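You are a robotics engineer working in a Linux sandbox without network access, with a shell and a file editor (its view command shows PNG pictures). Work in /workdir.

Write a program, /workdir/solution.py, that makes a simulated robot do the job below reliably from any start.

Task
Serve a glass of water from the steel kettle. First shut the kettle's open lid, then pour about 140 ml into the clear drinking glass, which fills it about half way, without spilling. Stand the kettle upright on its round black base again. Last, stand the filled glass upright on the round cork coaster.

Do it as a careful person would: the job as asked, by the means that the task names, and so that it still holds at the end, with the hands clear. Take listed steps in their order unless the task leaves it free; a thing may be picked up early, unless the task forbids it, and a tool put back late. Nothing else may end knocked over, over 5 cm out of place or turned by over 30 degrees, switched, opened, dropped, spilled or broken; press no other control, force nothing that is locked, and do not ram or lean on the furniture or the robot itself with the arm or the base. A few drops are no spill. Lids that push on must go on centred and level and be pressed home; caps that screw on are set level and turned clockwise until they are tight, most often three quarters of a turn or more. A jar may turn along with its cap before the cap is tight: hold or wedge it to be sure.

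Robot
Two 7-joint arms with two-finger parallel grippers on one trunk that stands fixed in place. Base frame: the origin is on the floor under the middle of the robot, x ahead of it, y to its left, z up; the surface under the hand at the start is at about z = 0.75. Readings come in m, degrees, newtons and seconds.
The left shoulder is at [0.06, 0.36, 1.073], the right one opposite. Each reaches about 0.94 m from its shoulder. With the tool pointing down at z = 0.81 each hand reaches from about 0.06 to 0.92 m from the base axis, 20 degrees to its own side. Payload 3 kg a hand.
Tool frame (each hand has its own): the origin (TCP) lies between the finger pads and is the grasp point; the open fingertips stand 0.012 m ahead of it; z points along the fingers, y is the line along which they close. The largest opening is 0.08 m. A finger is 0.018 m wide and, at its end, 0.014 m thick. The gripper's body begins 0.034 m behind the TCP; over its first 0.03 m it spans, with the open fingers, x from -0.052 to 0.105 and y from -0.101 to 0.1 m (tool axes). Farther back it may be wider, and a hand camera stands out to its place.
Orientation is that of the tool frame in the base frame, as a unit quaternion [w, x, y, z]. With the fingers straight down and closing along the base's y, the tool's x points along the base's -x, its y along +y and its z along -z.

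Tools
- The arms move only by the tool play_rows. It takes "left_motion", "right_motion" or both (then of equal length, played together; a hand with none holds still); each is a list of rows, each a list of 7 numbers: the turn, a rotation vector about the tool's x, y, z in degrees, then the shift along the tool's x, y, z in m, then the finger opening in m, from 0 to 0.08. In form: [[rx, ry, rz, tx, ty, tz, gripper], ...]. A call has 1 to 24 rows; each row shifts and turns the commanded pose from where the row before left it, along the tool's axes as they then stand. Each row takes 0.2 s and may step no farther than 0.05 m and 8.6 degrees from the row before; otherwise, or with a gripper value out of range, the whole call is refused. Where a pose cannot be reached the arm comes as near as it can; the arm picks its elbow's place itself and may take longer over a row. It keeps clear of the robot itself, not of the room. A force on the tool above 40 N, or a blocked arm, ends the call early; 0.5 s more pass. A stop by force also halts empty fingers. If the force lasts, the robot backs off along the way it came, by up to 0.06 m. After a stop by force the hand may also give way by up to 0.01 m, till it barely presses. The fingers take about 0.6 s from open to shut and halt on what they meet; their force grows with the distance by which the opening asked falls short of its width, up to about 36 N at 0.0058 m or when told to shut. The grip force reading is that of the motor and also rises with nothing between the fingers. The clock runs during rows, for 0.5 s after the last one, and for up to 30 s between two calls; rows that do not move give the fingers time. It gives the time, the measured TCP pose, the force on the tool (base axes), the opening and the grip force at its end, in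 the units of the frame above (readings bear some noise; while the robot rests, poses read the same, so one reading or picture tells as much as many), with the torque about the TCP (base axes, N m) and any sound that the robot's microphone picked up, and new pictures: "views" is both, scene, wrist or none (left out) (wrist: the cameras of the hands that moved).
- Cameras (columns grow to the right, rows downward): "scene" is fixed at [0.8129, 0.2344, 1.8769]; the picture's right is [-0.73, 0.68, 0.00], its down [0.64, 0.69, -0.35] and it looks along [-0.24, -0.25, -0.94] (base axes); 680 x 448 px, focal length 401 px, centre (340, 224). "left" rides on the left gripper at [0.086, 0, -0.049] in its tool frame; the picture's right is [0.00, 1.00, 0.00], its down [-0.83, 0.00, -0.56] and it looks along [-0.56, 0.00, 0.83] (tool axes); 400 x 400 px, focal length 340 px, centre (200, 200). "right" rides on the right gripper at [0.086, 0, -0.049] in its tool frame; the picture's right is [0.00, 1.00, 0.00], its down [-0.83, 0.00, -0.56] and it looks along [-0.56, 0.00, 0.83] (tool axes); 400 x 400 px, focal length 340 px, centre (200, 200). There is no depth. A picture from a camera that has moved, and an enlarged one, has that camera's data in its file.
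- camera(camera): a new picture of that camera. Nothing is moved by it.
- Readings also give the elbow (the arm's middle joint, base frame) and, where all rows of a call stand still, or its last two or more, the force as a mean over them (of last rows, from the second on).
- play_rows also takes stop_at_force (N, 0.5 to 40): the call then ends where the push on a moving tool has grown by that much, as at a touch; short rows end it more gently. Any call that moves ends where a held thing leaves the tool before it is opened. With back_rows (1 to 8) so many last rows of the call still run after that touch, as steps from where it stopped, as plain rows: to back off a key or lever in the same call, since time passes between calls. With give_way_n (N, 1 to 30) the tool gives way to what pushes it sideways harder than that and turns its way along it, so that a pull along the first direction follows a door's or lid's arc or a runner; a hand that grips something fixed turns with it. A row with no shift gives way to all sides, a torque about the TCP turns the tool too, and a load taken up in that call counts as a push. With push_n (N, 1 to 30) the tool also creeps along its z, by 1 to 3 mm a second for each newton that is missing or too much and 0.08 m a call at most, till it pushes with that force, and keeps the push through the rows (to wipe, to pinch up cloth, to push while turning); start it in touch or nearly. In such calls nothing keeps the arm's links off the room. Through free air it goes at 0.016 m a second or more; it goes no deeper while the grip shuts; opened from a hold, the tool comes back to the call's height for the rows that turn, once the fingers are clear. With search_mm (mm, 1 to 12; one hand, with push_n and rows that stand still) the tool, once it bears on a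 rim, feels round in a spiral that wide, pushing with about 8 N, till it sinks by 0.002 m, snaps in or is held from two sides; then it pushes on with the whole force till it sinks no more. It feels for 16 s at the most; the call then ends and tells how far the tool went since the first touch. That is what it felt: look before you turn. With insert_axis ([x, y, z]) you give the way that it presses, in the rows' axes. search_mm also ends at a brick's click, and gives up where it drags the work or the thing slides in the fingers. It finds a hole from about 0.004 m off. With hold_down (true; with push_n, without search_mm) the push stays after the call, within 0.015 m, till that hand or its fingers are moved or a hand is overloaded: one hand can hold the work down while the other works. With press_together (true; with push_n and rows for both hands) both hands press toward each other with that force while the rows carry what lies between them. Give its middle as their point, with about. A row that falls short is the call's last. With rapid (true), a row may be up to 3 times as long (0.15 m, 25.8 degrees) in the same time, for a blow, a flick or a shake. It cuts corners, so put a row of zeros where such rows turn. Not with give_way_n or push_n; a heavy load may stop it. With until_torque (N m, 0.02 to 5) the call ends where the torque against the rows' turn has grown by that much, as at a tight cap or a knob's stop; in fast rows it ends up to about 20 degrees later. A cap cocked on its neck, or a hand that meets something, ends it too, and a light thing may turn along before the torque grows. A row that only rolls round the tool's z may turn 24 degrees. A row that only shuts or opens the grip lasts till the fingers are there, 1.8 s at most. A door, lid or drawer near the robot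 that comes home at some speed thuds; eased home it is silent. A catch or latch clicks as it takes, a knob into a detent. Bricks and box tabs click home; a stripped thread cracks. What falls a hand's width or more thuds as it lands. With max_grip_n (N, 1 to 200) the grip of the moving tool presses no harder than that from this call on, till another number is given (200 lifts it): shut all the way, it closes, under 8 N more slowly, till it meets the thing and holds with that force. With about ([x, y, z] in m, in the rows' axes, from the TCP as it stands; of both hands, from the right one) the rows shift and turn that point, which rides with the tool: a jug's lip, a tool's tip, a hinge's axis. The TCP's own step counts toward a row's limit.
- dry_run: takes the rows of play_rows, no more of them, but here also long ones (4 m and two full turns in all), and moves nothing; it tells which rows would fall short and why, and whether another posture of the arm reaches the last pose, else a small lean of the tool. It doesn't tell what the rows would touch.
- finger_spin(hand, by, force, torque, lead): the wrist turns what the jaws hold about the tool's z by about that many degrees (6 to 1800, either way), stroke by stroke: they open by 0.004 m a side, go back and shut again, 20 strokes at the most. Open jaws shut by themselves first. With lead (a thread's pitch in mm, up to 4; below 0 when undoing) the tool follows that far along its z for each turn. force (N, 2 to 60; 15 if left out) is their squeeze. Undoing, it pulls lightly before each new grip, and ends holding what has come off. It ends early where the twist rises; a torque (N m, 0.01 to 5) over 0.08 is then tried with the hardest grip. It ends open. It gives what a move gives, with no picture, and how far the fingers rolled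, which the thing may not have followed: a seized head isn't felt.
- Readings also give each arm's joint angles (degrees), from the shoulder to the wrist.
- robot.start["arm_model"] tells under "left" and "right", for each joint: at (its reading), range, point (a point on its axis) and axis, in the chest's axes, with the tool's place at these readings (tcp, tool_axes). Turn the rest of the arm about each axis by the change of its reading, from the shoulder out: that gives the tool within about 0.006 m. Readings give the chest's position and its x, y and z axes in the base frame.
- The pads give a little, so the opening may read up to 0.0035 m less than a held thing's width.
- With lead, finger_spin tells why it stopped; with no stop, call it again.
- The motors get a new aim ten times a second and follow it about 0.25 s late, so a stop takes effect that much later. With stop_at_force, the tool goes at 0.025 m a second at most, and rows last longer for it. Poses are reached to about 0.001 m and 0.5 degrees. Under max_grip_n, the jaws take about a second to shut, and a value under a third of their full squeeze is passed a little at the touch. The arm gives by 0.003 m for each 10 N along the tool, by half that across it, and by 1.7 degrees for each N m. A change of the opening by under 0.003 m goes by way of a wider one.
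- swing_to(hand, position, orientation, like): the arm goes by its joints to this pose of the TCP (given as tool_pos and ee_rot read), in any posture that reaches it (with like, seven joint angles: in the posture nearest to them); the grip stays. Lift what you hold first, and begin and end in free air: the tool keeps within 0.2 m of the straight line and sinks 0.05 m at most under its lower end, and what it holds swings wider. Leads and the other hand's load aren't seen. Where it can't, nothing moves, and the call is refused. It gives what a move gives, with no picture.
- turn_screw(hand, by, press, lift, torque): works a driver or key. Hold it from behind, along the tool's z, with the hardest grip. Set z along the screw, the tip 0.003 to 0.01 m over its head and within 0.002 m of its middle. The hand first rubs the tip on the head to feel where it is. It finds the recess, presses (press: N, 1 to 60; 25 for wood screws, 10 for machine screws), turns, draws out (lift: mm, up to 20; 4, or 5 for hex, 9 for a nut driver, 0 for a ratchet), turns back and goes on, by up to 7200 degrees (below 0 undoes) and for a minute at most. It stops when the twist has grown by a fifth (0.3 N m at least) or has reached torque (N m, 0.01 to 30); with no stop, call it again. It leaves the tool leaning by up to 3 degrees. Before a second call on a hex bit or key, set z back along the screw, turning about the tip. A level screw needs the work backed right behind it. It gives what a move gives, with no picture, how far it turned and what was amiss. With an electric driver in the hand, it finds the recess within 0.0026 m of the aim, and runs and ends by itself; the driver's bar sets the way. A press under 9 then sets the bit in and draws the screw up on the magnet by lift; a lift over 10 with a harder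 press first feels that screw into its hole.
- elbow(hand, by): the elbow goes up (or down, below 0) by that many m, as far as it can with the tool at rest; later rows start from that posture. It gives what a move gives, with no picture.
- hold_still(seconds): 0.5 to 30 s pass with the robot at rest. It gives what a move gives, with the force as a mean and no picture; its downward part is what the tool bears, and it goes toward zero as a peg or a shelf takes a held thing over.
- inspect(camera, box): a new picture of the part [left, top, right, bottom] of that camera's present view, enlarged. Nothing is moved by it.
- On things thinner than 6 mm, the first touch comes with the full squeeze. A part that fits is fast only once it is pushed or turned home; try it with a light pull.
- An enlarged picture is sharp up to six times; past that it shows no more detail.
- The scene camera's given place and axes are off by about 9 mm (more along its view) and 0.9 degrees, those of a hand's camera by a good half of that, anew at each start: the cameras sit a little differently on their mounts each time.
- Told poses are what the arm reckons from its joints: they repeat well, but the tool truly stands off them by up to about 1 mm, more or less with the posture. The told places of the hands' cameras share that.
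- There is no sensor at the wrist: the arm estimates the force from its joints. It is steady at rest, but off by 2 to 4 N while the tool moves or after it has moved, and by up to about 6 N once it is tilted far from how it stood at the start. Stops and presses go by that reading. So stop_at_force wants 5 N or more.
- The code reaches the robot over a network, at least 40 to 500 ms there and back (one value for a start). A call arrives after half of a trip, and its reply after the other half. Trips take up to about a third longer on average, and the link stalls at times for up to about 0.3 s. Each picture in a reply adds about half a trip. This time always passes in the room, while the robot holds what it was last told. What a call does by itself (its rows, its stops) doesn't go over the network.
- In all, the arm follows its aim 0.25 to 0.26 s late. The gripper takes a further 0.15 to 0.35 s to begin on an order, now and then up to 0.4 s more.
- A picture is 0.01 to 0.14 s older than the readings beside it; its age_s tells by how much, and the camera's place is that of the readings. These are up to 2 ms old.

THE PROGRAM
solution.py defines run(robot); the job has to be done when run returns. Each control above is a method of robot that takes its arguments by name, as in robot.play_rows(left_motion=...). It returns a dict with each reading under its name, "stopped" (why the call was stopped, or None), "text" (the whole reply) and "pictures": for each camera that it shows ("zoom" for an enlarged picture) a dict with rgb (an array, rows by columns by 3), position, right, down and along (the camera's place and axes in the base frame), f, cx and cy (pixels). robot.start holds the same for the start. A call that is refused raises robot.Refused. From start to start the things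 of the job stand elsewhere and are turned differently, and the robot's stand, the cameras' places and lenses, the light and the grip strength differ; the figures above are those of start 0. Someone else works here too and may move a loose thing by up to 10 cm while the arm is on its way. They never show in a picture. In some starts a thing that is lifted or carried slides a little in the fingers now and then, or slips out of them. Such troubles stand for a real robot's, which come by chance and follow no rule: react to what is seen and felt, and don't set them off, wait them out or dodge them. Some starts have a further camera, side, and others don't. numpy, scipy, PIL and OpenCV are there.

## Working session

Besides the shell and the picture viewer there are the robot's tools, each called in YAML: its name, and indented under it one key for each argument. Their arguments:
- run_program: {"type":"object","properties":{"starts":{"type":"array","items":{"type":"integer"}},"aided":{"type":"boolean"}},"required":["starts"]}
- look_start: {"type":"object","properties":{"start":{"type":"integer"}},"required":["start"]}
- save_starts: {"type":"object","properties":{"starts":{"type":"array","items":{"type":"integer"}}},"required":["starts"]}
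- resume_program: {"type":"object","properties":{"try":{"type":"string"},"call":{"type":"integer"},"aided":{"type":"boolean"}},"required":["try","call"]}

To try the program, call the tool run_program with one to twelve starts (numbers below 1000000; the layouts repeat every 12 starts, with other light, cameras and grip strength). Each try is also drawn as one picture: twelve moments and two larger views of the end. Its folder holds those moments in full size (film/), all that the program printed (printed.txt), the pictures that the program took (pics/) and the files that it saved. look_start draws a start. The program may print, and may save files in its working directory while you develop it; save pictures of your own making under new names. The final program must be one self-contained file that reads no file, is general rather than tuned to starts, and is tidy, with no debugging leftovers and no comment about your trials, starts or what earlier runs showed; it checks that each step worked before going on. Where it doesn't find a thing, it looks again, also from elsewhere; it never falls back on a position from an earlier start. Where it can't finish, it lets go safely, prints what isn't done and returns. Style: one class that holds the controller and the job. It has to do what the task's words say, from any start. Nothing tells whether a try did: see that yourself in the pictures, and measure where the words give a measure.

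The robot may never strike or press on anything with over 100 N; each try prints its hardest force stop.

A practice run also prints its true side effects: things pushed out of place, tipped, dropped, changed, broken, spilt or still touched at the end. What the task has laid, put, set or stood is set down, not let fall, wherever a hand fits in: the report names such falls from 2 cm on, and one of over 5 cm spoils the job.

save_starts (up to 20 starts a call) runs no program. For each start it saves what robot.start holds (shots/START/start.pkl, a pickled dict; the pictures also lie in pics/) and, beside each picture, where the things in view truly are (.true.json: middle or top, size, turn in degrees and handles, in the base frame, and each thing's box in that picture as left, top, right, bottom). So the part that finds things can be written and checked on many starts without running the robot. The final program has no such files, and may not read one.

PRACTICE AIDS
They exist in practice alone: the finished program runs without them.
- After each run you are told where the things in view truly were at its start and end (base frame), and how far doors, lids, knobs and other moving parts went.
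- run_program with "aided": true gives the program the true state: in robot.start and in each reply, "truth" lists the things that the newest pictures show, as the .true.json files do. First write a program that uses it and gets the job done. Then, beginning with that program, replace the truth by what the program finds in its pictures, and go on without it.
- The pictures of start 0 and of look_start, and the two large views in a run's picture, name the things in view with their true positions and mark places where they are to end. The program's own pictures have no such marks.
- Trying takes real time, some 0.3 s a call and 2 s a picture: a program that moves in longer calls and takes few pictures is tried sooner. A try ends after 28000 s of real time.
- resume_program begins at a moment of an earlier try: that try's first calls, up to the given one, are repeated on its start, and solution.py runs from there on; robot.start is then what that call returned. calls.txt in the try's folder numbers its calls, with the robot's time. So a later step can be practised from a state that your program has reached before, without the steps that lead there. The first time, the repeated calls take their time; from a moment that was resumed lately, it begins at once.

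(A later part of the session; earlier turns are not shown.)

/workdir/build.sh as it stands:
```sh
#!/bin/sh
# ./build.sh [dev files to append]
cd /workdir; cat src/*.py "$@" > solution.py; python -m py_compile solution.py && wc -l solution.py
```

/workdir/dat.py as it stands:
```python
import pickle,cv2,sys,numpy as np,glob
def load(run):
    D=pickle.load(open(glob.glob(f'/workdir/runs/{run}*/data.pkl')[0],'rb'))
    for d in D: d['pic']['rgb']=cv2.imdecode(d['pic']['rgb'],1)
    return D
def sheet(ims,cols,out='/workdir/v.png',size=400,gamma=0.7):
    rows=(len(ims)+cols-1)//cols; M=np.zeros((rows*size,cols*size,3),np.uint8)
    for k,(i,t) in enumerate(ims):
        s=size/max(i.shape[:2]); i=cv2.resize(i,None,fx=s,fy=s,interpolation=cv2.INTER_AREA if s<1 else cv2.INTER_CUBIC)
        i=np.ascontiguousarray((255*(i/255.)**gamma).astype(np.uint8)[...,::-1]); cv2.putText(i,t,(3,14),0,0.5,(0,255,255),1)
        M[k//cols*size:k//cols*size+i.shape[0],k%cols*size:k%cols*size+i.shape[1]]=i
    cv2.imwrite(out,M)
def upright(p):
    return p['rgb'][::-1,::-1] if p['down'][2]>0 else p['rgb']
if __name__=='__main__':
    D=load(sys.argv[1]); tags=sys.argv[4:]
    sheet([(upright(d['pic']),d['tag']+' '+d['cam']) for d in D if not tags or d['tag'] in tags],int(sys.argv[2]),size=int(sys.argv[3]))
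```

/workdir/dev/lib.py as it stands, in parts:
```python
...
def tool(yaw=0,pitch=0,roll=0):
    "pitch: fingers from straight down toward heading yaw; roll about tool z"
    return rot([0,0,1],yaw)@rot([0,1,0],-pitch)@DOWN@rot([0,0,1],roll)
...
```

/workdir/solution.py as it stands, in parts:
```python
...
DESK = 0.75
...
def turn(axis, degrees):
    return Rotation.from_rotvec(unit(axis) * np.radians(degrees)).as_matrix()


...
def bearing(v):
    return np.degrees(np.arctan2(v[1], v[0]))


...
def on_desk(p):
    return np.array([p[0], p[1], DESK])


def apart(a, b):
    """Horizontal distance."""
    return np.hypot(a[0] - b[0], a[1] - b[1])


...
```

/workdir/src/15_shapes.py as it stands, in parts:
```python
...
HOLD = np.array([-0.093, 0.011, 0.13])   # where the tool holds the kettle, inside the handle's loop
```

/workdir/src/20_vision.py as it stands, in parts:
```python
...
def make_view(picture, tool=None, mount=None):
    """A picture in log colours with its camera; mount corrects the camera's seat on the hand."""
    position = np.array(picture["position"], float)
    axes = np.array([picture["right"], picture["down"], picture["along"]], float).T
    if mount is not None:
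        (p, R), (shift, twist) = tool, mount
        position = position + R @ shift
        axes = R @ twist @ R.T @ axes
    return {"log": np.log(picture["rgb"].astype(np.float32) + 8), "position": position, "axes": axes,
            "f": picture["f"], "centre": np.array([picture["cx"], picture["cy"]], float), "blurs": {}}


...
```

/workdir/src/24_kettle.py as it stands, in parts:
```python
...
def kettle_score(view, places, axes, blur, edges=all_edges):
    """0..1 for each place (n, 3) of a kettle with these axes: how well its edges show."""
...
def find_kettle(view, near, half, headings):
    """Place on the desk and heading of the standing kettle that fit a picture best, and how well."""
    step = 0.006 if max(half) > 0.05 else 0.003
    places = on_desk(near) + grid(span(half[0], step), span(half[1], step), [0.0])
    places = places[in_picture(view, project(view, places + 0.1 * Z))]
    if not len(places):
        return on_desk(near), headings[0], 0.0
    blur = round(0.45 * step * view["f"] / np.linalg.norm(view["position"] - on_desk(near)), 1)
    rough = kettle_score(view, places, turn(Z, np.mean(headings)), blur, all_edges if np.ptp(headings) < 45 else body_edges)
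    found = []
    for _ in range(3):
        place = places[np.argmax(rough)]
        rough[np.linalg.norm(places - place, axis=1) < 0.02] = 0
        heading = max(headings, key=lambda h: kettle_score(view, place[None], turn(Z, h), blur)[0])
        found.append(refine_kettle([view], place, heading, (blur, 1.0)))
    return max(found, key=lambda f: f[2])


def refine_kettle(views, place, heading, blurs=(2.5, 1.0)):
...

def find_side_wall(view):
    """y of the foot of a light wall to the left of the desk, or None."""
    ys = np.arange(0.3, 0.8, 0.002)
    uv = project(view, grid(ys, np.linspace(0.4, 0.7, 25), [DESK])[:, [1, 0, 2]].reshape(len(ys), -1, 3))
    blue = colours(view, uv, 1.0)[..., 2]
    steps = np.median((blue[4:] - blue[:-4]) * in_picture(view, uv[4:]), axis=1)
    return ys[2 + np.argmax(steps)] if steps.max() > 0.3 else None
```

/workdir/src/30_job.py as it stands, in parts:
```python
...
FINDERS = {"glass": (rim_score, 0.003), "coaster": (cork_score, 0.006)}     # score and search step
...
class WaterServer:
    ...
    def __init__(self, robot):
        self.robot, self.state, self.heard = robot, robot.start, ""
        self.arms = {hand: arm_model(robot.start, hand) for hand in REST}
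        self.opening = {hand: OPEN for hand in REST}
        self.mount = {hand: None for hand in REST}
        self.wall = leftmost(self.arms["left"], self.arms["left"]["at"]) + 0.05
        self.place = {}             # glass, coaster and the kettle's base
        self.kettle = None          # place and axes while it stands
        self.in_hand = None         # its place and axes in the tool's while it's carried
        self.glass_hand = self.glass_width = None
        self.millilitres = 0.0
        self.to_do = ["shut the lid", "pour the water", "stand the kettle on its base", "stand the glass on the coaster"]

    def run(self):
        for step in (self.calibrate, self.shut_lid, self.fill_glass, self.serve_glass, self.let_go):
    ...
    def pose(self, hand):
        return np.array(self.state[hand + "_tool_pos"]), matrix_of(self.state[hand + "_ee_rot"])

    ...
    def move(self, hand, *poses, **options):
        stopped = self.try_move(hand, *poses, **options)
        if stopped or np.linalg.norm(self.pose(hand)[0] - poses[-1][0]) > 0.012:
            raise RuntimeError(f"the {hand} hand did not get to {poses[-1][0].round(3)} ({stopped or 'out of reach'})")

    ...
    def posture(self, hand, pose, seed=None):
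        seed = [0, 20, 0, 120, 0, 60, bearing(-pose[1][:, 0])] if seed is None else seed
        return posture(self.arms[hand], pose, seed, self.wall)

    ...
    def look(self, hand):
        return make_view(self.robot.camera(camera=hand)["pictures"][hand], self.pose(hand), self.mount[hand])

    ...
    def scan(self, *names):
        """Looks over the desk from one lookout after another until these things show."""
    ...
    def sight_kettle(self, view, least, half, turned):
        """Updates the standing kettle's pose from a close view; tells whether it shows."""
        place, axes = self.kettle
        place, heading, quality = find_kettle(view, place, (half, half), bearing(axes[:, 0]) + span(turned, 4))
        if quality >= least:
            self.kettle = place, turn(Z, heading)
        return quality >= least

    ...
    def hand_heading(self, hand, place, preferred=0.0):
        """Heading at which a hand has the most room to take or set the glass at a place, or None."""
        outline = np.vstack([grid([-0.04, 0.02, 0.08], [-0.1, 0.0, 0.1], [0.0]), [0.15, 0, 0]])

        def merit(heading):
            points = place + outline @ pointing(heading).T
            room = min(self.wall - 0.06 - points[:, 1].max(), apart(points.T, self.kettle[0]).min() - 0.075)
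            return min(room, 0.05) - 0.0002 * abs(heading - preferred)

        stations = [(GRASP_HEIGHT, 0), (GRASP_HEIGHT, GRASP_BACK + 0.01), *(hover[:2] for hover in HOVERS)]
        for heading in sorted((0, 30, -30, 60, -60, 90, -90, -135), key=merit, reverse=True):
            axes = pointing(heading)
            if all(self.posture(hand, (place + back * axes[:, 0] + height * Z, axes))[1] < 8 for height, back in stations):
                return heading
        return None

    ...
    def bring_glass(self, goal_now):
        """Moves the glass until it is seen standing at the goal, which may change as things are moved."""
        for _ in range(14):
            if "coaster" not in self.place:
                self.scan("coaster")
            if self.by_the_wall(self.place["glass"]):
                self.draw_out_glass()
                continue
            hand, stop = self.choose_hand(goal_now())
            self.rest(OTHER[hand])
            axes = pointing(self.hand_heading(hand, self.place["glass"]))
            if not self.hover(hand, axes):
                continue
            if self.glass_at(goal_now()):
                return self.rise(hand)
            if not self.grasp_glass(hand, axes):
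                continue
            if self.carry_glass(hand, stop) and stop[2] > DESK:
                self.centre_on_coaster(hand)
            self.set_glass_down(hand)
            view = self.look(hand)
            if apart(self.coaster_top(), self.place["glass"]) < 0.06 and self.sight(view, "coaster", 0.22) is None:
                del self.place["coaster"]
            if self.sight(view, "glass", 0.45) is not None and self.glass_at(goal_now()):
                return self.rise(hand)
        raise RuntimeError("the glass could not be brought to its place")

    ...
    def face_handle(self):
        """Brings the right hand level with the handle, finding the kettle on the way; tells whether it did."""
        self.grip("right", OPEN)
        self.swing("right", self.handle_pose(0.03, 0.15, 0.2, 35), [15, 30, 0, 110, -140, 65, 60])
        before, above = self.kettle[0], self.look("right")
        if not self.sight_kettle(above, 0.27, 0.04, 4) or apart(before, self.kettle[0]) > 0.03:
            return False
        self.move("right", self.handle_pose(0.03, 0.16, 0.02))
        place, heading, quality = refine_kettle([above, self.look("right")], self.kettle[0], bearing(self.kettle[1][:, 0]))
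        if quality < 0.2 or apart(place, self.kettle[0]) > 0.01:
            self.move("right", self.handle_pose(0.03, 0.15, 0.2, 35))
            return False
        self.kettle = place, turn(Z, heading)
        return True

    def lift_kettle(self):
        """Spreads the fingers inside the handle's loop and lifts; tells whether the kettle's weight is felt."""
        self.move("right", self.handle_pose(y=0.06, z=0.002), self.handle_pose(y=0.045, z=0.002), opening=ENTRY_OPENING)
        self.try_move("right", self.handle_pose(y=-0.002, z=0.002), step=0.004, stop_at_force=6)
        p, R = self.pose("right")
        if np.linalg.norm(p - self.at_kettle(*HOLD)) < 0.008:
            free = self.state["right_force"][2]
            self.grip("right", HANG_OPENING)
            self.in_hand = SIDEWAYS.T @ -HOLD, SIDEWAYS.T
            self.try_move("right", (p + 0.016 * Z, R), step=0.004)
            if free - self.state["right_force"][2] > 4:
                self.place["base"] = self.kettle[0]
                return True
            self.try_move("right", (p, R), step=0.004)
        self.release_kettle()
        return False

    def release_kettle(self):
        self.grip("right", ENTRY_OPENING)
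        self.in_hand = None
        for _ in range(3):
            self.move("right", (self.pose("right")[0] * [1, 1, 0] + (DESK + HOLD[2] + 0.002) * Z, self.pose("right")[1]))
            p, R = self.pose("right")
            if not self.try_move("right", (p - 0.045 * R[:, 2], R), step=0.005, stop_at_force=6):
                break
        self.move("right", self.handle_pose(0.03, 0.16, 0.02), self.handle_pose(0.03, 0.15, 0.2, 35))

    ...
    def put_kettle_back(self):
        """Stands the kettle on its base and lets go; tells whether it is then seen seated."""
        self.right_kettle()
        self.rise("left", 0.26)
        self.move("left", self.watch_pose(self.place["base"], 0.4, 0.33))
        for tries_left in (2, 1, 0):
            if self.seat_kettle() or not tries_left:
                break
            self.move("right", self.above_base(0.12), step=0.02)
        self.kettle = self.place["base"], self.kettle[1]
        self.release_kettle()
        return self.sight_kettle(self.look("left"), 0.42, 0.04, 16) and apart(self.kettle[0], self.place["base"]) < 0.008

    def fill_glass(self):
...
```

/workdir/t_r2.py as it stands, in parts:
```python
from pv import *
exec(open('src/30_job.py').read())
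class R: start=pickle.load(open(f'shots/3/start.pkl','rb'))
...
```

```bash
cd /workdir && python - <<'E'
def edit(p,f):
    s=open(p).read(); t=f(s); assert t!=s,p; open(p,'w').write(t)
edit('src/10_geometry.py',lambda s:'''"""Serves a glass of water from the kettle.

The left hand pushes the lid shut and stands the glass before the kettle. The right hand lifts the kettle
by its handle and pours while the left hand's camera reads the water level. The kettle then goes back on
its base and the glass on the coaster. Things are found by fitting their shapes to the hand cameras'
pictures. Lengths are in m and angles in degrees; a pose is a place and a matrix whose columns are its axes.
"""
'''+s)
edit('src/22_finders.py',lambda s:'# ---------------------------------------------------------------- finding the glass and the coaster\n\n'+s)
edit('src/23_glass.py',lambda s:'# ---------------------------------------------------------------- reading the water level\n\n'+s)
edit('src/24_kettle.py',lambda s:'# ---------------------------------------------------------------- finding the kettle\n\n'+s)
# the wall finder belongs with the general picture functions
s=open('src/24_kettle.py').read(); i=s.index('def find_side_wall'); wall=s[i:]; open('src/24_kettle.py','w').write(s[:i])
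s=open('src/20_vision.py').read(); open('src/20_vision.py','w').write(s+wall)
E
./build.sh && python - <<'E'
import ast,re
src=open('/workdir/solution.py').read(); tree=ast.parse(src)
names=[n.id for n in ast.walk(tree) if isinstance(n,ast.Name) and isinstance(n.ctx,ast.Load)]+[n.attr for n in ast.walk(tree) if isinstance(n,ast.Attribute) and isinstance(n.ctx,ast.Load)]
defs=[n.name for n in ast.walk(tree) if isinstance(n,(ast.FunctionDef,ast.ClassDef))]+[n.id for n in ast.walk(tree) if isinstance(n,ast.Name) and isinstance(n.ctx,ast.Store)]+[a.asname or a.name for n in ast.walk(tree) if isinstance(n,(ast.Import,ast.ImportFrom)) for a in n.names]
print('unused',sorted({d for d in defs if d not in names}))
for f in ast.walk(tree):
    if isinstance(f,ast.FunctionDef):
        used={n.id for n in ast.walk(f) if isinstance(n,ast.Name) and isinstance(n.ctx,ast.Load)}
        for v in [a.arg for a in f.args.args]+[n.id for n in ast.walk(f) if isinstance(n,ast.Name) and isinstance(n.ctx,ast.Store)]:
            if v not in used and v not in('_','self'): print('local unused',f.name,v)
L=src.splitlines(); print('long',[(i+1,len(l)) for i,l in enumerate(L) if len(l)>120])
print('blank runs',[i for i in range(len(L)-2) if not(L[i] or L[i+1] or L[i+2])])
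print([ (i+1,l.strip()) for i,l in enumerate(L) if re.search(r'open\(|pickle|truth|print\(|trial|TODO',l)])
print([i+1 for i,l in enumerate(L) if (l.startswith('def ') or l.startswith('class ') or l.startswith('# -----')) and i>2 and not (L[i-1]=='' and (L[i-2]=='' or L[i-2].startswith('# ---')))])
E
grep -n "#" solution.py | cut -c1-150
```

```text
1179 solution.py
unused ['_', '__init__']
local unused make_view p
long [(459, 124), (568, 121), (795, 123), (1004, 123), (1032, 121), (1145, 121)]
blank runs []
[(265, 'trials = grid(span(0.011, 0.0007), span(0.011, 0.0007), span(0.012, 0.002), [0.0])'), (266, 'best = trials[np.argmax(score(trials, 2.0))]'), (574, 'print(f"Not done: {\', \'.join(self.to_do)}." if self.to_do else f"Served about {self.millilitres:.0f} ml.")'), (582, 'print(f"{step.__name__} was broken off: {trouble}")')]
[]
19:# ---------------------------------------------------------------- geometry
94:# ---------------------------------------------------------------- shapes
96:FINGER_TIP = (0.0093, 0.009)        # z and x of the fingertip's edge that faces the hand camera
101:TINT_ABOVE_LEVEL = 0.0037           # how far above the water's level its tint shows on the far wall
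104:# The kettle's own axes: x toward the spout, z up, origin on the desk under the seated kettle.
105:BODY = np.array([[0.035, 0.085, 0.135, 0.185],                                # heights
106:                 [0.0785, 0.076, 0.067, 0.051]])                               # radii
108:                   [-0.1195, 0.11], [-0.1133, 0.08], [-0.1015, 0.055]])       # middle line, x and z
109:HANDLE_SECTION = [0.0115, 0.0197]   # half thickness, half width
110:MOUTH = [0.049, 0.1925]             # radius and height of the rings that show as edges
116:HOLD = np.array([-0.093, 0.011, 0.13])   # where the tool holds the kettle, inside the handle's loop
119:# ---------------------------------------------------------------- arms
183:# ---------------------------------------------------------------- pictures
282:# ---------------------------------------------------------------- finding the glass and the coaster
328:# ---------------------------------------------------------------- reading the water level
393:# ---------------------------------------------------------------- finding the kettle
522:# ---------------------------------------------------------------- the job
526:CAMERA = np.array([0.086, 0.0, -0.049])     # a hand camera's place in its tool's axes
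539:FINDERS = {"glass": (rim_score, 0.003), "coaster": (cork_score, 0.006)}     # score and search step
542:HOVERS = [(0.26, 0.08, 0.04), (0.18, GRASP_BACK, 0.02), (0.125, GRASP_BACK, 0.006)]     # height, stand-off, slack
544:SIDEWAYS = np.array([[-1.0, 0, 0], [0, 0, -1], [0, -1, 0]])     # the tool's axes at the handle, in the kettle's
547:POUR_PATH = np.array([[0, 20, 35, 45, 55, 62],                  # tilt
548:                      [0.19, 0.13, 0.09, 0.065, 0.042, 0.028],  # height of the lip over the rim
549:                      [0.068, 0.038, 0.018, 0.016, 0.014, 0.012]])  # and how far it is short of the glass's middle
563:        self.place = {}             # glass, coaster and the kettle's base
564:        self.kettle = None          # place and axes while it stands
565:        self.in_hand = None         # its place and axes in the tool's while it's carried
591:    # ---- moving and looking
713:    # ---- the lid
781:    # ---- the glass
973:    # ---- the kettle
```

```bash
cd /workdir && python - <<'E'
def rep(p,a,b):
    s=open(p).read(); assert s.count(a)>=1,(p,a); open(p,'w').write(s.replace(a,b))
rep('src/20_vision.py','trials','guesses')
rep('src/20_vision.py','(p, R), (shift, twist) = tool, mount','R, (shift, twist) = tool[1], mount')
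rep('src/24_kettle.py','''    rough = kettle_score(view, places, turn(Z, np.mean(headings)), blur, all_edges if np.ptp(headings) < 45 else body_edges)
''','''    edges = all_edges if np.ptp(headings) < 45 else body_edges
    rough = kettle_score(view, places, turn(Z, np.mean(headings)), blur, edges)
''')
J='src/30_job.py'
rep(J,'''        self.to_do = ["shut the lid", "pour the water", "stand the kettle on its base", "stand the glass on the coaster"]
''','''        self.to_do = ["shut the lid", "pour the water",
                      "stand the kettle on its base", "stand the glass on the coaster"]
''')
rep(J,'''            if all(self.posture(hand, (place + back * axes[:, 0] + height * Z, axes))[1] < 8 for height, back in stations):
''','''            poses = [(place + back * axes[:, 0] + height * Z, axes) for height, back in stations]
            if all(self.posture(hand, pose)[1] < 8 for pose in poses):
''')
rep(J,'''        place, heading, quality = refine_kettle([above, self.look("right")], self.kettle[0], bearing(self.kettle[1][:, 0]))
''','''        views = [above, self.look("right")]
        place, heading, quality = refine_kettle(views, self.kettle[0], bearing(self.kettle[1][:, 0]))
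''')
rep(J,'''            self.move("right", (self.pose("right")[0] * [1, 1, 0] + (DESK + HOLD[2] + 0.002) * Z, self.pose("right")[1]))
            p, R = self.pose("right")
''','''            p, R = self.pose("right")
            self.move("right", (on_desk(p) + (HOLD[2] + 0.002) * Z, R))
            p, R = self.pose("right")
''')
rep(J,'''        return self.sight_kettle(self.look("left"), 0.42, 0.04, 16) and apart(self.kettle[0], self.place["base"]) < 0.008
''','''        shows = self.sight_kettle(self.look("left"), 0.42, 0.04, 16)
        return shows and apart(self.kettle[0], self.place["base"]) < 0.008
''')
rep(J,'''            if "coaster" not in self.place:
                self.scan("coaster")
            if self.by_the_wall''','''            for name in FINDERS:
                if name not in self.place:
                    self.scan(name)
            if self.by_the_wall''')
rep('src/15_shapes.py','''BODY = np.array([[0.035, 0.085, 0.135, 0.185],                                # heights
                 [0.0785, 0.076, 0.067, 0.051]])                               # radii''','''BODY = np.array([[0.035, 0.085, 0.135, 0.185],                                # heights
                 [0.0785, 0.076, 0.067, 0.051]])                              # radii''')
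E
timeout 300 python mock.py 2>&1 | grep -v Served | cut -c1-150 | tail -21; ./build.sh; awk 'length>120' solution.py | wc -l; tail -8 solution.py; md5sum solution.py; cp solution.py dev/final_candidate1.py
```

```text
   start 0 t 194 kettle t 51 calls 105 pics 44 ml 140 glass off 0.000 kettle off 0.000 wall margin 0.082 []
   start 1 t 188 kettle t 51 calls 102 pics 43 ml 140 glass off 0.000 kettle off 0.000 wall margin 0.044 []
   start 2 t 180 kettle t 51 calls 94 pics 42 ml 140 glass off 0.000 kettle off 0.000 wall margin 0.076 []
   start 3 t 187 kettle t 51 calls 100 pics 42 ml 140 glass off 0.000 kettle off 0.000 wall margin 0.034 []
   start 4 t 194 kettle t 51 calls 105 pics 44 ml 140 glass off 0.000 kettle off 0.000 wall margin 0.058 []
   start 5 t 200 kettle t 51 calls 109 pics 44 ml 140 glass off 0.000 kettle off 0.000 wall margin 0.058 []
   start 6 t 202 kettle t 51 calls 111 pics 44 ml 140 glass off 0.000 kettle off 0.000 wall margin 0.054 []
   start 7 t 198 kettle t 51 calls 107 pics 44 ml 140 glass off 0.000 kettle off 0.000 wall margin 0.059 []
   start 8 t 191 kettle t 51 calls 103 pics 44 ml 140 glass off 0.000 kettle off 0.000 wall margin 0.059 []
   start 9 t 180 kettle t 51 calls 97 pics 42 ml 140 glass off 0.000 kettle off 0.000 wall margin 0.058 []
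   start 10 t 180 kettle t 51 calls 97 pics 42 ml 140 glass off 0.000 kettle off 0.000 wall margin 0.049 []
   start 11 t 190 kettle t 51 calls 103 pics 42 ml 140 glass off 0.000 kettle off 0.000 wall margin 0.052 []
--- events
   start 0 t 223 kettle t 51 calls 119 pics 47 ml 140 glass off 0.000 kettle off 0.000 wall margin 0.079 ['event near glass', 'pinch']
   start 7 t 226 kettle t 51 calls 124 pics 49 ml 140 glass off 0.007 kettle off 0.000 wall margin 0.059 ['event near coaster']
   start 3 t 218 kettle t 51 calls 117 pics 48 ml 140 glass off 0.007 kettle off 0.000 wall margin 0.034 ['event near coaster']
   start 4 t 228 kettle t 51 calls 126 pics 52 ml 140 glass off 0.000 kettle off 0.000 wall margin 0.058 ['event carry', 'event carry full']
   start 5 t 260 kettle t 71 calls 133 pics 55 ml 140 glass off 0.000 kettle off 0.000 wall margin 0.055 ['event tilting']
   start 6 t 303 kettle t 95 calls 159 pics 68 ml 133 glass off 0.000 kettle off 0.000 wall margin 0.054 ['event pouring']
   start 2 t 180 kettle t 51 calls 94 pics 42 ml 140 glass off 0.000 kettle off 0.000 wall margin 0.076 ['event miss handle']
1186 solution.py
0
        if self.glass_hand:
            self.set_glass_down(self.glass_hand)
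        for hand in ("right", "left"):
            self.rest(hand)


def run(robot):
    WaterServer(robot).run()
b0b967296c46687d77b9c722e559e2ed  solution.py
```

run_program:
  starts: [48120,7393,912482,30507,566140,81245,240918,3331,777008,15081,404410,62999]

```text
start 48120: the program ran to its end; ended at 224 s after 162 calls; force stops 0; side effects: none; picture: runs/031_start48120/film.png
truly, at the start (base frame, m): kettle lid middle [0.832, 0.051, 0.996], turned to 79.9 degrees (shut 0.0, open 80.0); kettle middle [0.832, 0.058, 0.858], turned -93.0 degrees; glass middle [0.755, 0.38, 0.8], turned 98.0 degrees; coaster top [0.35, -0.117, 0.756], turned 128.0 degrees; spray trigger middle [0.686, -0.18, 0.917], turned to -0.0 degrees (shut 0.0, open 20.0); wall socket switch middle [0.419, 0.591, 1.076], turned to 0.0 degrees (shut 0.0, open 14.0); kettle switch middle [0.828, -0.016, 0.947], turned to 0.0 degrees (shut 0.0, open 14.0); hair dryer middle [0.81, 0.524, 1.168], turned -89.0 degrees; hair dryer lead middle [0.773, 0.592, 1.217]; coiled cord middle [0.773, 0.541, 1.014]; spray bottle middle [0.665, -0.186, 0.853], turned -165.0 degrees
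truly, at the end (base frame, m): kettle lid middle [0.834, 0.089, 0.942], turned to -0.0 degrees (shut 0.0, open 80.0); kettle middle [0.834, 0.062, 0.858], turned -90.0 degrees; glass middle [0.353, -0.118, 0.806], turned 101.0 degrees; coaster top [0.35, -0.117, 0.756], turned 128.0 degrees; wall socket switch middle [0.419, 0.591, 1.076], turned to 0.0 degrees (shut 0.0, open 14.0)
truly, parts that move: kettle lid turns from 0 (shut) to 80 (open) degrees: 79.9 at the start, -0 to 79.9 on the way, -0 at the end; spray trigger turns from 0 (shut) to 20 (open) degrees: -0 at the start, -0 to -0 on the way, -0 at the end; wall socket switch turns from 0 (shut) to 14 (open) degrees: 0 at the start, 0 to 0 on the way, 0 at the end; kettle switch turns from 0 (shut) to 14 (open) degrees: 0 at the start, 0 to 0 on the way, 0 at the end; kettle socket switch turns from 0 (shut) to 14 (open) degrees: 14 at the start, 14 to 14 on the way, 14 at the end; left desk drawer slides from 0 (shut) to 350 (open) mm: 0 at the start, 0 to 0 on the way, 0 at the end; middle desk drawer slides from 0 (shut) to 350 (open) mm: 0 at the start, 0 to 0 on the way, 0 at the end
Served about 145 ml.

start 7393: the program ran to its end; ended at 188 s after 143 calls; force stops 0; side effects: none; picture: runs/031_start7393/film.png
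truly, at the start (base frame, m): kettle lid middle [0.882, 0.001, 0.996], turned to 79.9 degrees (shut 0.0, open 80.0); kettle middle [0.882, 0.008, 0.858], turned -93.0 degrees; glass middle [0.576, -0.026, 0.8], turned 12.0 degrees; coaster top [0.399, 0.196, 0.756], turned -74.0 degrees; wall socket switch middle [0.469, 0.541, 1.076], turned to 0.0 degrees (shut 0.0, open 14.0); spray trigger middle [0.736, -0.23, 0.917], turned to -0.0 degrees (shut 0.0, open 20.0); kettle switch middle [0.878, -0.066, 0.947], turned to 0.0 degrees (shut 0.0, open 14.0); coaster middle [0.399, 0.196, 0.753], turned -74.0 degrees; hair dryer middle [0.86, 0.474, 1.168], turned -89.0 degrees
truly, at the end (base frame, m): kettle lid middle [0.885, 0.038, 0.942], turned to -0.0 degrees (shut 0.0, open 80.0); kettle middle [0.884, 0.011, 0.858], turned -92.0 degrees; glass middle [0.398, 0.201, 0.806], turned 12.0 degrees; coaster top [0.399, 0.196, 0.756], turned -74.0 degrees; wall socket switch middle [0.469, 0.541, 1.076], turned to 0.0 degrees (shut 0.0, open 14.0)
truly, parts that move: kettle lid turns from 0 (shut) to 80 (open) degrees: 79.9 at the start, -0 to 79.9 on the way, -0 at the end; wall socket switch turns from 0 (shut) to 14 (open) degrees: 0 at the start, 0 to 0 on the way, 0 at the end; spray trigger turns from 0 (shut) to 20 (open) degrees: -0 at the start, -0 to -0 on the way, -0 at the end; kettle switch turns from 0 (shut) to 14 (open) degrees: 0 at the start, 0 to 0 on the way, 0 at the end; kettle socket switch turns from 0 (shut) to 14 (open) degrees: 14 at the start, 14 to 14 on the way, 14 at the end; left desk drawer slides from 0 (shut) to 350 (open) mm: 0 at the start, 0 to 0 on the way, 0 at the end; middle desk drawer slides from 0 (shut) to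 350 (open) mm: 0 at the start, 0 to 0 on the way, 0 at the end
Served about 145 ml.

start 912482: the program ran to its end; ended at 175 s after 143 calls; force stops 0; side effects: none; picture: runs/031_start912482/film.png
truly, at the start (base frame, m): kettle lid middle [0.832, 0.051, 0.996], turned to 79.9 degrees (shut 0.0, open 80.0); kettle middle [0.832, 0.058, 0.858], turned -93.0 degrees; glass middle [0.577, 0.441, 0.8], turned 5.0 degrees; coaster top [0.519, 0.217, 0.756], turned -156.0 degrees; wall socket switch middle [0.419, 0.591, 1.076], turned to 0.0 degrees (shut 0.0, open 14.0); spray trigger middle [0.686, -0.18, 0.917], turned to -0.0 degrees (shut 0.0, open 20.0); hair dryer middle [0.81, 0.524, 1.168], turned -89.0 degrees; coiled cord middle [0.773, 0.541, 1.014]; hair dryer lead middle [0.773, 0.592, 1.217]; kettle switch middle [0.828, -0.016, 0.947], turned to 0.0 degrees (shut 0.0, open 14.0); coaster middle [0.519, 0.217, 0.753], turned -156.0 degrees
truly, at the end (base frame, m): kettle lid middle [0.831, 0.09, 0.942], turned to -0.0 degrees (shut 0.0, open 80.0); kettle middle [0.831, 0.062, 0.858], turned -90.0 degrees; glass middle [0.519, 0.219, 0.806], turned 5.0 degrees; coaster top [0.519, 0.217, 0.756], turned -156.0 degrees; wall socket switch middle [0.419, 0.591, 1.076], turned to 0.0 degrees (shut 0.0, open 14.0)
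truly, parts that move: kettle lid turns from 0 (shut) to 80 (open) degrees: 79.9 at the start, -0 to 79.9 on the way, -0 at the end; wall socket switch turns from 0 (shut) to 14 (open) degrees: 0 at the start, 0 to 0 on the way, 0 at the end; spray trigger turns from 0 (shut) to 20 (open) degrees: -0 at the start, -0 to -0 on the way, -0 at the end; kettle switch turns from 0 (shut) to 14 (open) degrees: 0 at the start, 0 to 0 on the way, 0 at the end; kettle socket switch turns from 0 (shut) to 14 (open) degrees: 14 at the start, 14 to 14 on the way, 14 at the end; left desk drawer slides from 0 (shut) to 350 (open) mm: 0 at the start, 0 to 0 on the way, 0 at the end
Served about 147 ml.

start 30507: the program ran to its end; ended at 217 s after 138 calls; force stops 0; side effects: none; picture: runs/031_start30507/film.png
truly, at the start (base frame, m): kettle lid middle [0.782, 0.001, 0.996], turned to 79.9 degrees (shut 0.0, open 80.0); kettle middle [0.782, 0.008, 0.858], turned -93.0 degrees; glass middle [0.503, 0.398, 0.8], turned 148.0 degrees; coaster top [0.367, 0.161, 0.756], turned 43.0 degrees; spray trigger middle [0.636, -0.23, 0.917], turned to -0.0 degrees (shut 0.0, open 20.0); wall socket switch middle [0.369, 0.541, 1.076], turned to 0.0 degrees (shut 0.0, open 14.0); coiled cord middle [0.723, 0.491, 1.014]; kettle switch middle [0.778, -0.066, 0.947], turned to 0.0 degrees (shut 0.0, open 14.0); hair dryer middle [0.76, 0.474, 1.168], turned -89.0 degrees; spray bottle middle [0.615, -0.236, 0.853], turned -165.0 degrees; red cloth middle [0.632, -0.131, 0.761], its own corners [[0.575, -0.186, 0.756], [0.559, -0.174, 0.757], [0.694, -0.171, 0.759], [0.708, -0.164, 0.756]], 43% lying open; tray middle [0.66, -0.167, 0.759], turned -93.0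 degrees; coaster middle [0.367, 0.161, 0.753], turned 43.0 degrees
truly, at the end (base frame, m): kettle lid middle [0.784, 0.037, 0.942], turned to -0.0 degrees (shut 0.0, open 80.0); kettle middle [0.783, 0.01, 0.858], turned -91.0 degrees; glass middle [0.369, 0.162, 0.806], turned 117.0 degrees; wall socket switch middle [0.369, 0.541, 1.076], turned to 0.0 degrees (shut 0.0, open 14.0); hair dryer middle [0.76, 0.474, 1.168], turned -89.0 degrees
truly, parts that move: kettle lid turns from 0 (shut) to 80 (open) degrees: 79.9 at the start, -0 to 79.9 on the way, -0 at the end; spray trigger turns from 0 (shut) to 20 (open) degrees: -0 at the start, -0 to -0 on the way, -0 at the end; wall socket switch turns from 0 (shut) to 14 (open) degrees: 0 at the start, 0 to 0 on the way, 0 at the end; kettle switch turns from 0 (shut) to 14 (open) degrees: 0 at the start, 0 to 0 on the way, 0 at the end; kettle socket switch turns from 0 (shut) to 14 (open) degrees: 14 at the start, 14 to 14 on the way, 14 at the end
Served about 137 ml.

start 566140: the program ran to its end; ended at 190 s after 156 calls; force stops 0; side effects: none; picture: runs/031_start566140/film.png
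truly, at the start (base frame, m): kettle lid middle [0.832, 0.001, 0.996], turned to 79.9 degrees (shut 0.0, open 80.0); kettle middle [0.832, 0.008, 0.858], turned -93.0 degrees; glass middle [0.46, 0.268, 0.8], turned 42.0 degrees; coaster top [0.362, 0.011, 0.756], turned -163.0 degrees; hair dryer middle [0.81, 0.474, 1.168], turned -89.0 degrees; wall socket switch middle [0.419, 0.541, 1.076], turned to 0.0 degrees (shut 0.0, open 14.0); hair dryer lead middle [0.773, 0.542, 1.217]; spray trigger middle [0.686, -0.23, 0.917], turned to -0.0 degrees (shut 0.0, open 20.0); coiled cord middle [0.773, 0.491, 1.014]; kettle switch middle [0.828, -0.066, 0.947], turned to 0.0 degrees (shut 0.0, open 14.0); spray bottle middle [0.665, -0.236, 0.853], turned -165.0 degrees
truly, at the end (base frame, m): kettle lid middle [0.833, 0.034, 0.942], turned to -0.0 degrees (shut 0.0, open 80.0); kettle middle [0.833, 0.007, 0.858], turned -89.0 degrees; glass middle [0.362, 0.01, 0.806], turned 45.0 degrees
truly, parts that move: kettle lid turns from 0 (shut) to 80 (open) degrees: 79.9 at the start, -0 to 79.9 on the way, -0 at the end; wall socket switch turns from 0 (shut) to 14 (open) degrees: 0 at the start, 0 to 0 on the way, 0 at the end; spray trigger turns from 0 (shut) to 20 (open) degrees: -0 at the start, -0 to -0 on the way, -0 at the end; kettle switch turns from 0 (shut) to 14 (open) degrees: 0 at the start, 0 to 0 on the way, 0 at the end; kettle socket switch turns from 0 (shut) to 14 (open) degrees: 14 at the start, 14 to 14 on the way, 14 at the end; left desk drawer slides from 0 (shut) to 350 (open) mm: 0 at the start, 0 to 0 on the way, 0 at the end
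Served about 148 ml.

start 81245: the program ran to its end; ended at 198 s after 151 calls; force stops 0; side effects: none; picture: runs/031_start81245/film.png
truly, at the start (base frame, m): kettle lid middle [0.882, 0.001, 0.996], turned to 79.9 degrees (shut 0.0, open 80.0); kettle middle [0.882, 0.008, 0.858], turned -93.0 degrees; glass middle [0.496, 0.009, 0.8], turned 168.0 degrees; coaster top [0.462, -0.205, 0.756], turned 145.0 degrees; spray trigger middle [0.736, -0.23, 0.917], turned to -0.0 degrees (shut 0.0, open 20.0); kettle switch middle [0.878, -0.066, 0.947], turned to 0.0 degrees (shut 0.0, open 14.0); spray bottle middle [0.715, -0.236, 0.853], turned -165.0 degrees
truly, at the end (base frame, m): kettle lid middle [0.883, 0.039, 0.942], turned to -0.0 degrees (shut 0.0, open 80.0); kettle middle [0.884, 0.012, 0.858], turned -86.0 degrees; glass middle [0.464, -0.202, 0.806], turned 168.0 degrees; coaster top [0.462, -0.205, 0.756], turned 145.0 degrees
truly, parts that move: kettle lid turns from 0 (shut) to 80 (open) degrees: 79.9 at the start, -0 to 79.9 on the way, -0 at the end; spray trigger turns from 0 (shut) to 20 (open) degrees: -0 at the start, -0 to -0 on the way, -0 at the end; kettle switch turns from 0 (shut) to 14 (open) degrees: 0 at the start, 0 to 0 on the way, 0 at the end; kettle socket switch turns from 0 (shut) to 14 (open) degrees: 14 at the start, 14 to 14 on the way, 14 at the end; left desk drawer slides from 0 (shut) to 350 (open) mm: 0 at the start, 0 to 0 on the way, 0 at the end; middle desk drawer slides from 0 (shut) to 350 (open) mm: 0 at the start, 0 to 0 on the way, 0 at the end
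Served about 144 ml.

start 240918: the program ran to its end; ended at 228 s after 153 calls; force stops 0; side effects: none; picture: runs/031_start240918/film.png
truly, at the start (base frame, m): kettle lid middle [0.882, 0.001, 0.996], turned to 79.9 degrees (shut 0.0, open 80.0); kettle middle [0.882, 0.008, 0.858], turned -93.0 degrees; glass middle [0.432, 0.281, 0.8], turned -147.0 degrees; coaster top [0.39, -0.136, 0.756], turned -9.0 degrees; wall socket switch middle [0.469, 0.541, 1.076], turned to 0.0 degrees (shut 0.0, open 14.0); spray trigger middle [0.736, -0.23, 0.917], turned to -0.0 degrees (shut 0.0, open 20.0); kettle switch middle [0.878, -0.066, 0.947], turned to 0.0 degrees (shut 0.0, open 14.0); hair dryer switch middle [0.851, 0.463, 1.128], slid to -0.0 (shut 0.0, open 0.012); coiled cord middle [0.823, 0.491, 1.014]; hair dryer middle [0.86, 0.474, 1.168], turned -89.0 degrees
truly, at the end (base frame, m): kettle lid middle [0.88, 0.038, 0.942], turned to -0.0 degrees (shut 0.0, open 80.0); kettle middle [0.88, 0.011, 0.858], turned -88.0 degrees; glass middle [0.389, -0.136, 0.806], turned -147.0 degrees; wall socket switch middle [0.469, 0.541, 1.076], turned to 0.0 degrees (shut 0.0, open 14.0)
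truly, parts that move: kettle lid turns from 0 (shut) to 80 (open) degrees: 79.9 at the start, -0 to 79.9 on the way, -0 at the end; wall socket switch turns from 0 (shut) to 14 (open) degrees: 0 at the start, 0 to 0 on the way, 0 at the end; spray trigger turns from 0 (shut) to 20 (open) degrees: -0 at the start, -0 to -0 on the way, -0 at the end; kettle switch turns from 0 (shut) to 14 (open) degrees: 0 at the start, 0 to 0 on the way, 0 at the end; hair dryer switch slides from 0 (shut) to 12 (open) mm: -0 at the start, -0 to -0 on the way, -0 at the end; kettle socket switch turns from 0 (shut) to 14 (open) degrees: 14 at the start, 14 to 14 on the way, 14 at the end; left desk drawer slides from 0 (shut) to 350 (open) mm: 0 at the start, 0 to 0 on the way, 0 at the end; middle desk drawer slides from 0 (shut) to 350 (open) mm: 0 at the start, 0 to 0 on the way, 0 at the end
Served about 139 ml.

start 3331: the program ran to its end; ended at 196 s after 149 calls; force stops 0; side effects: none; picture: runs/031_start3331/film.png
truly, at the start (base frame, m): kettle lid middle [0.832, 0.001, 0.996], turned to 79.9 degrees (shut 0.0, open 80.0); kettle middle [0.832, 0.008, 0.858], turned -93.0 degrees; glass middle [0.464, 0.186, 0.8], turned 104.0 degrees; coaster top [0.432, -0.272, 0.756], turned -36.0 degrees; spray trigger middle [0.686, -0.23, 0.917], turned to -0.0 degrees (shut 0.0, open 20.0); kettle switch middle [0.828, -0.066, 0.947], turned to 0.0 degrees (shut 0.0, open 14.0); spray bottle middle [0.665, -0.236, 0.853], turned -165.0 degrees; red cloth middle [0.682, -0.131, 0.761], its own corners [[0.625, -0.186, 0.756], [0.609, -0.174, 0.757], [0.744, -0.171, 0.759], [0.758, -0.164, 0.756]], 43% lying open; tray middle [0.71, -0.167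, 0.759], turned -93.0 degrees; coaster middle [0.432, -0.272, 0.753], turned -36.0 degrees
truly, at the end (base frame, m): kettle lid middle [0.833, 0.04, 0.942], turned to -0.0 degrees (shut 0.0, open 80.0); kettle middle [0.831, 0.013, 0.858], turned -95.0 degrees; glass middle [0.431, -0.273, 0.806], turned 103.0 degrees; coaster top [0.432, -0.272, 0.756], turned -36.0 degrees
truly, parts that move: kettle lid turns from 0 (shut) to 80 (open) degrees: 79.9 at the start, -0 to 79.9 on the way, -0 at the end; spray trigger turns from 0 (shut) to 20 (open) degrees: -0 at the start, -0 to -0 on the way, -0 at the end; kettle switch turns from 0 (shut) to 14 (open) degrees: 0 at the start, 0 to 0 on the way, 0 at the end; kettle socket switch turns from 0 (shut) to 14 (open) degrees: 14 at the start, 14 to 14 on the way, 14 at the end; left desk drawer slides from 0 (shut) to 350 (open) mm: 0 at the start, 0 to 0 on the way, 0 at the end; middle desk drawer slides from 0 (shut) to 350 (open) mm: 0 at the start, 0 to 0 on the way, 0 at the end
Served about 149 ml.

start 777008: the program ran to its end; ended at 235 s after 143 calls; force stops 0; side effects: none; picture: runs/031_start777008/film.png
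truly, at the start (base frame, m): kettle lid middle [0.832, 0.001, 0.996], turned to 79.9 degrees (shut 0.0, open 80.0); kettle middle [0.832, 0.008, 0.858], turned -93.0 degrees; glass middle [0.755, 0.3, 0.8], turned 35.0 degrees; coaster top [0.464, -0.107, 0.756], turned 115.0 degrees; spray trigger middle [0.686, -0.23, 0.917], turned to -0.0 degrees (shut 0.0, open 20.0); kettle switch middle [0.828, -0.066, 0.947], turned to 0.0 degrees (shut 0.0, open 14.0); spray bottle middle [0.665, -0.236, 0.853], turned -165.0 degrees; red cloth middle [0.682, -0.131, 0.761], its own corners [[0.625, -0.186, 0.756], [0.609, -0.174, 0.757], [0.744, -0.171, 0.759], [0.758, -0.164, 0.756]], 43% lying open; tray middle [0.71, -0.167, 0.759], turned -93.0 degrees; coiled cord middle [0.773, 0.491, 1.014]; coaster middle [0.464, -0.107, 0.753], turned 115.0 degrees
truly, at the end (base frame, m): kettle lid middle [0.834, 0.037, 0.942], turned to -0.0 degrees (shut 0.0, open 80.0); kettle middle [0.834, 0.01, 0.858], turned -89.0 degrees; glass middle [0.464, -0.11, 0.806], turned 35.0 degrees
truly, parts that move: kettle lid turns from 0 (shut) to 80 (open) degrees: 79.9 at the start, -0 to 79.9 on the way, -0 at the end; spray trigger turns from 0 (shut) to 20 (open) degrees: -0 at the start, -0 to -0 on the way, -0 at the end; kettle switch turns from 0 (shut) to 14 (open) degrees: 0 at the start, 0 to 0 on the way, 0 at the end; kettle socket switch turns from 0 (shut) to 14 (open) degrees: 14 at the start, 14 to 14 on the way, 14 at the end; left desk drawer slides from 0 (shut) to 350 (open) mm: 0 at the start, 0 to 0 on the way, 0 at the end
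Served about 142 ml.

start 15081: the program ran to its end; ended at 266 s after 168 calls; force stops 0; side effects: none; picture: runs/031_start15081/film.png
truly, at the start (base frame, m): kettle lid middle [0.832, 0.001, 0.996], turned to 79.9 degrees (shut 0.0, open 80.0); kettle middle [0.832, 0.008, 0.858], turned -93.0 degrees; glass middle [0.712, 0.269, 0.8], turned -56.0 degrees; coaster top [0.348, 0.093, 0.756], turned 0.0 degrees; spray trigger middle [0.686, -0.23, 0.917], turned to -0.0 degrees (shut 0.0, open 20.0); kettle switch middle [0.828, -0.066, 0.947], turned to 0.0 degrees (shut 0.0, open 14.0); spray bottle middle [0.665, -0.236, 0.853], turned -165.0 degrees
truly, at the end (base frame, m): kettle lid middle [0.833, 0.036, 0.942], turned to -0.0 degrees (shut 0.0, open 80.0); kettle middle [0.833, 0.009, 0.858], turned -88.0 degrees; glass middle [0.347, 0.093, 0.806], turned -30.0 degrees
truly, parts that move: kettle lid turns from 0 (shut) to 80 (open) degrees: 79.9 at the start, -0 to 79.9 on the way, -0 at the end; spray trigger turns from 0 (shut) to 20 (open) degrees: -0 at the start, -0 to -0 on the way, -0 at the end; kettle switch turns from 0 (shut) to 14 (open) degrees: 0 at the start, 0 to 0 on the way, 0 at the end; kettle socket switch turns from 0 (shut) to 14 (open) degrees: 14 at the start, 14 to 14 on the way, 14 at the end; left desk drawer slides from 0 (shut) to 350 (open) mm: 0 at the start, 0 to 0 on the way, 0 at the end
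Served about 137 ml.

start 404410: the program ran to its end; ended at 180 s after 139 calls; force stops 0; side effects: none; picture: runs/031_start404410/film.png
truly, at the start (base frame, m): kettle lid middle [0.832, 0.001, 0.996], turned to 79.9 degrees (shut 0.0, open 80.0); kettle middle [0.832, 0.008, 0.858], turned -93.0 degrees; glass middle [0.499, 0.256, 0.8], turned -149.0 degrees; coaster top [0.515, 0.104, 0.756], turned -66.0 degrees; spray trigger middle [0.686, -0.23, 0.917], turned to -0.0 degrees (shut 0.0, open 20.0); coiled cord middle [0.773, 0.491, 1.014]; kettle switch middle [0.828, -0.066, 0.947], turned to 0.0 degrees (shut 0.0, open 14.0); spray bottle middle [0.665, -0.236, 0.853], turned -165.0 degrees; red cloth middle [0.682, -0.131, 0.761], its own corners [[0.625, -0.186, 0.756], [0.609, -0.174, 0.757], [0.744, -0.171, 0.759], [0.758, -0.164, 0.756]], 43% lying open; tray middle [0.71, -0.167, 0.759], turned -93.0 degrees
truly, at the end (base frame, m): kettle lid middle [0.831, 0.039, 0.942], turned to -0.0 degrees (shut 0.0, open 80.0); kettle middle [0.83, 0.012, 0.858], turned -93.0 degrees; glass middle [0.514, 0.103, 0.806], turned -150.0 degrees
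truly, parts that move: kettle lid turns from 0 (shut) to 80 (open) degrees: 79.9 at the start, -0 to 79.9 on the way, -0 at the end; spray trigger turns from 0 (shut) to 20 (open) degrees: -0 at the start, -0 to -0 on the way, -0 at the end; kettle switch turns from 0 (shut) to 14 (open) degrees: 0 at the start, 0 to 0 on the way, 0 at the end; kettle socket switch turns from 0 (shut) to 14 (open) degrees: 14 at the start, 14 to 14 on the way, 14 at the end; left desk drawer slides from 0 (shut) to 350 (open) mm: 0 at the start, 0 to 0 on the way, 0 at the end
Served about 153 ml.

start 62999: the program ran to its end; ended at 228 s after 141 calls; force stops 0; side effects: none; picture: runs/031_start62999/film.png
truly, at the start (base frame, m): kettle lid middle [0.832, 0.001, 0.996], turned to 79.9 degrees (shut 0.0, open 80.0); kettle middle [0.832, 0.008, 0.858], turned -93.0 degrees; glass middle [0.639, 0.432, 0.8], turned -120.0 degrees; coaster top [0.39, 0.104, 0.756], turned 172.0 degrees; hair dryer middle [0.81, 0.474, 1.168], turned -89.0 degrees; hair dryer switch middle [0.801, 0.464, 1.128], slid to -0.0 (shut 0.0, open 0.012); hair dryer lead middle [0.773, 0.542, 1.217]; coiled cord middle [0.773, 0.491, 1.014]; hair dryer plug middle [0.906, 0.536, 1.182], turned -3.0 degrees; spray trigger middle [0.686, -0.23, 0.917], turned to -0.0 degrees (shut 0.0, open 20.0); kettle switch middle [0.828, -0.066, 0.947], turned to 0.0 degrees (shut 0.0, open 14.0)
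truly, at the end (base frame, m): kettle lid middle [0.832, 0.039, 0.942], turned to -0.0 degrees (shut 0.0, open 80.0); kettle middle [0.831, 0.012, 0.858], turned -92.0 degrees; glass middle [0.393, 0.105, 0.806], turned -119.0 degrees; wall socket switch middle [0.419, 0.541, 1.076], turned to 0.0 degrees (shut 0.0, open 14.0)
truly, parts that move: kettle lid turns from 0 (shut) to 80 (open) degrees: 79.9 at the start, -0 to 79.9 on the way, -0 at the end; hair dryer switch slides from 0 (shut) to 12 (open) mm: -0 at the start, -0 to -0 on the way, -0 at the end; spray trigger turns from 0 (shut) to 20 (open) degrees: -0 at the start, -0 to -0 on the way, -0 at the end; kettle switch turns from 0 (shut) to 14 (open) degrees: 0 at the start, 0 to 0 on the way, 0 at the end; kettle socket switch turns from 0 (shut) to 14 (open) degrees: 14 at the start, 14 to 14 on the way, 14 at the end; left desk drawer slides from 0 (shut) to 350 (open) mm: 0 at the start, 0 to 0 on the way, 0 at the end; wall socket switch turns from 0 (shut) to 14 (open) degrees: 0 at the start, 0 to 0 on the way, 0 at the end
Served about 142 ml.
```

```bash
cd /workdir; ls runs/031_start15081 runs/031_start15081/pics | head -70 | tr '\n' ' '; echo; sed -n '40,62p' runs/031_start15081/calls.txt | cut -c1-220
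```

```text
runs/031_start15081: calls.txt film film.png pics printed.txt solution.py  runs/031_start15081/pics: 000_left.json 000_left.png 000_right.json 000_right.png 000_scene.json 000_scene.png 003_left.json 003_left.png 006_left.json 006_left.png 011_right.json 011_right.png 013_right.json 013_right.png 017_left.json 017_left.png 019_left.json 019_left.png 022_left.json 022_left.png 032_left.json 032_left.png 034_left.json 034_left.png 037_left.json 037_left.png 040_left.json 040_left.png 042_left.json 042_left.png 055_left.json 055_left.png 057_left.json 057_left.png 059_left.json 059_left.png 062_left.json 062_left.png 079_left.json 079_left.png 087_right.json 087_right.png 089_right.json 089_right.png 097_left.json 097_left.png 098_zoom.json 098_zoom.png 101_left.json 101_left.png 103_zoom.json 103_zoom.png 104_zoom.json 104_zoom.png 106_zoom.json 106_zoom.png 108_zoom.json 108_zoom.png 111_zoom.json 111_zoom.png 113_zoom.json 
40 69.0 s play_rows
41 71.0 s play_rows
42 72.5 s play_rows
43 73.0 s camera
44 75.0 s swing_to
45 75.5 s camera
46 77.3 s play_rows
47 77.8 s camera
48 79.4 s play_rows
49 79.9 s camera
50 81.9 s play_rows
51 84.0 s play_rows
52 85.9 s play_rows
53 87.2 s play_rows
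54 88.6 s play_rows
55 89.9 s play_rows
56 91.0 s play_rows
57 92.8 s play_rows
58 95.1 s play_rows
59 96.8 s play_rows
60 98.7 s play_rows
61 100.3 s play_rows
62 100.7 s camera
```

```bash
cd /workdir && cat > t_fin.py <<'E'
import glob,sys,cv2,json,numpy as np
from dat import sheet
ims=[]
for p in sorted(glob.glob(f'runs/{sys.argv[1]}_*'),key=lambda p:int(p.split('start')[-1])):
    s=p.split('start')[-1]
    z=sorted(glob.glob(p+'/pics/*_zoom.png'))[-1]; im=cv2.imread(z)[...,::-1]; j=json.load(open(z[:-3]+'json'))
    if j['down'][2]>0: im=im[::-1,::-1]
    ims.append((np.ascontiguousarray(im),s+' '+open(p+'/printed.txt').read().strip()[13:]))
    # camera heights tell the hover sequences (one per grasp)
    seq=[]
    for f in sorted(glob.glob(p+'/pics/*_left.json')+glob.glob(p+'/pics/*_right.json')):
        c=json.load(open(f)); 
        if abs(c['position'][2]-(.75+.125+.049))<0.012 and c['along'][2]<-0.7: seq.append('%s(%.2f,%.2f)'%(f.split('/')[-1][:5],c['position'][0],c['position'][1]))
    print(s,'lowest hovers:',*seq)
sheet(ims,6,size=260)
E
python t_fin.py 031; cmp solution.py runs/031_start15081/solution.py && echo same
```

```text
3331 lowest hovers: 043_l(0.33,0.18) 144_l(0.51,0.19)
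7393 lowest hovers: 043_l(0.44,-0.03) 142_l(0.56,0.20)
15081 lowest hovers: 042_l(0.58,0.27) 062_l(0.58,0.27) 155_l(0.51,0.20) 175_l(0.45,0.20)
30507 lowest hovers: 041_l(0.50,0.27) 141_l(0.46,0.20)
48120 lowest hovers: 043_l(0.62,0.38) 065_l(0.58,0.38) 161_l(0.52,0.25)
62999 lowest hovers: 042_l(0.64,0.30) 144_l(0.51,0.20)
81245 lowest hovers: 043_l(0.37,0.01) 146_l(0.56,0.20)
240918 lowest hovers: 043_l(0.30,0.28) 147_l(0.56,0.19)
404410 lowest hovers: 040_l(0.37,0.26) 138_l(0.51,0.19)
566140 lowest hovers: 042_l(0.33,0.27) 050_l(0.32,0.21) 151_l(0.51,0.19)
777008 lowest hovers: 044_l(0.62,0.30) 143_l(0.51,0.19)
912482 lowest hovers: 048_l(0.58,0.31) 148_l(0.51,0.25)
same
```

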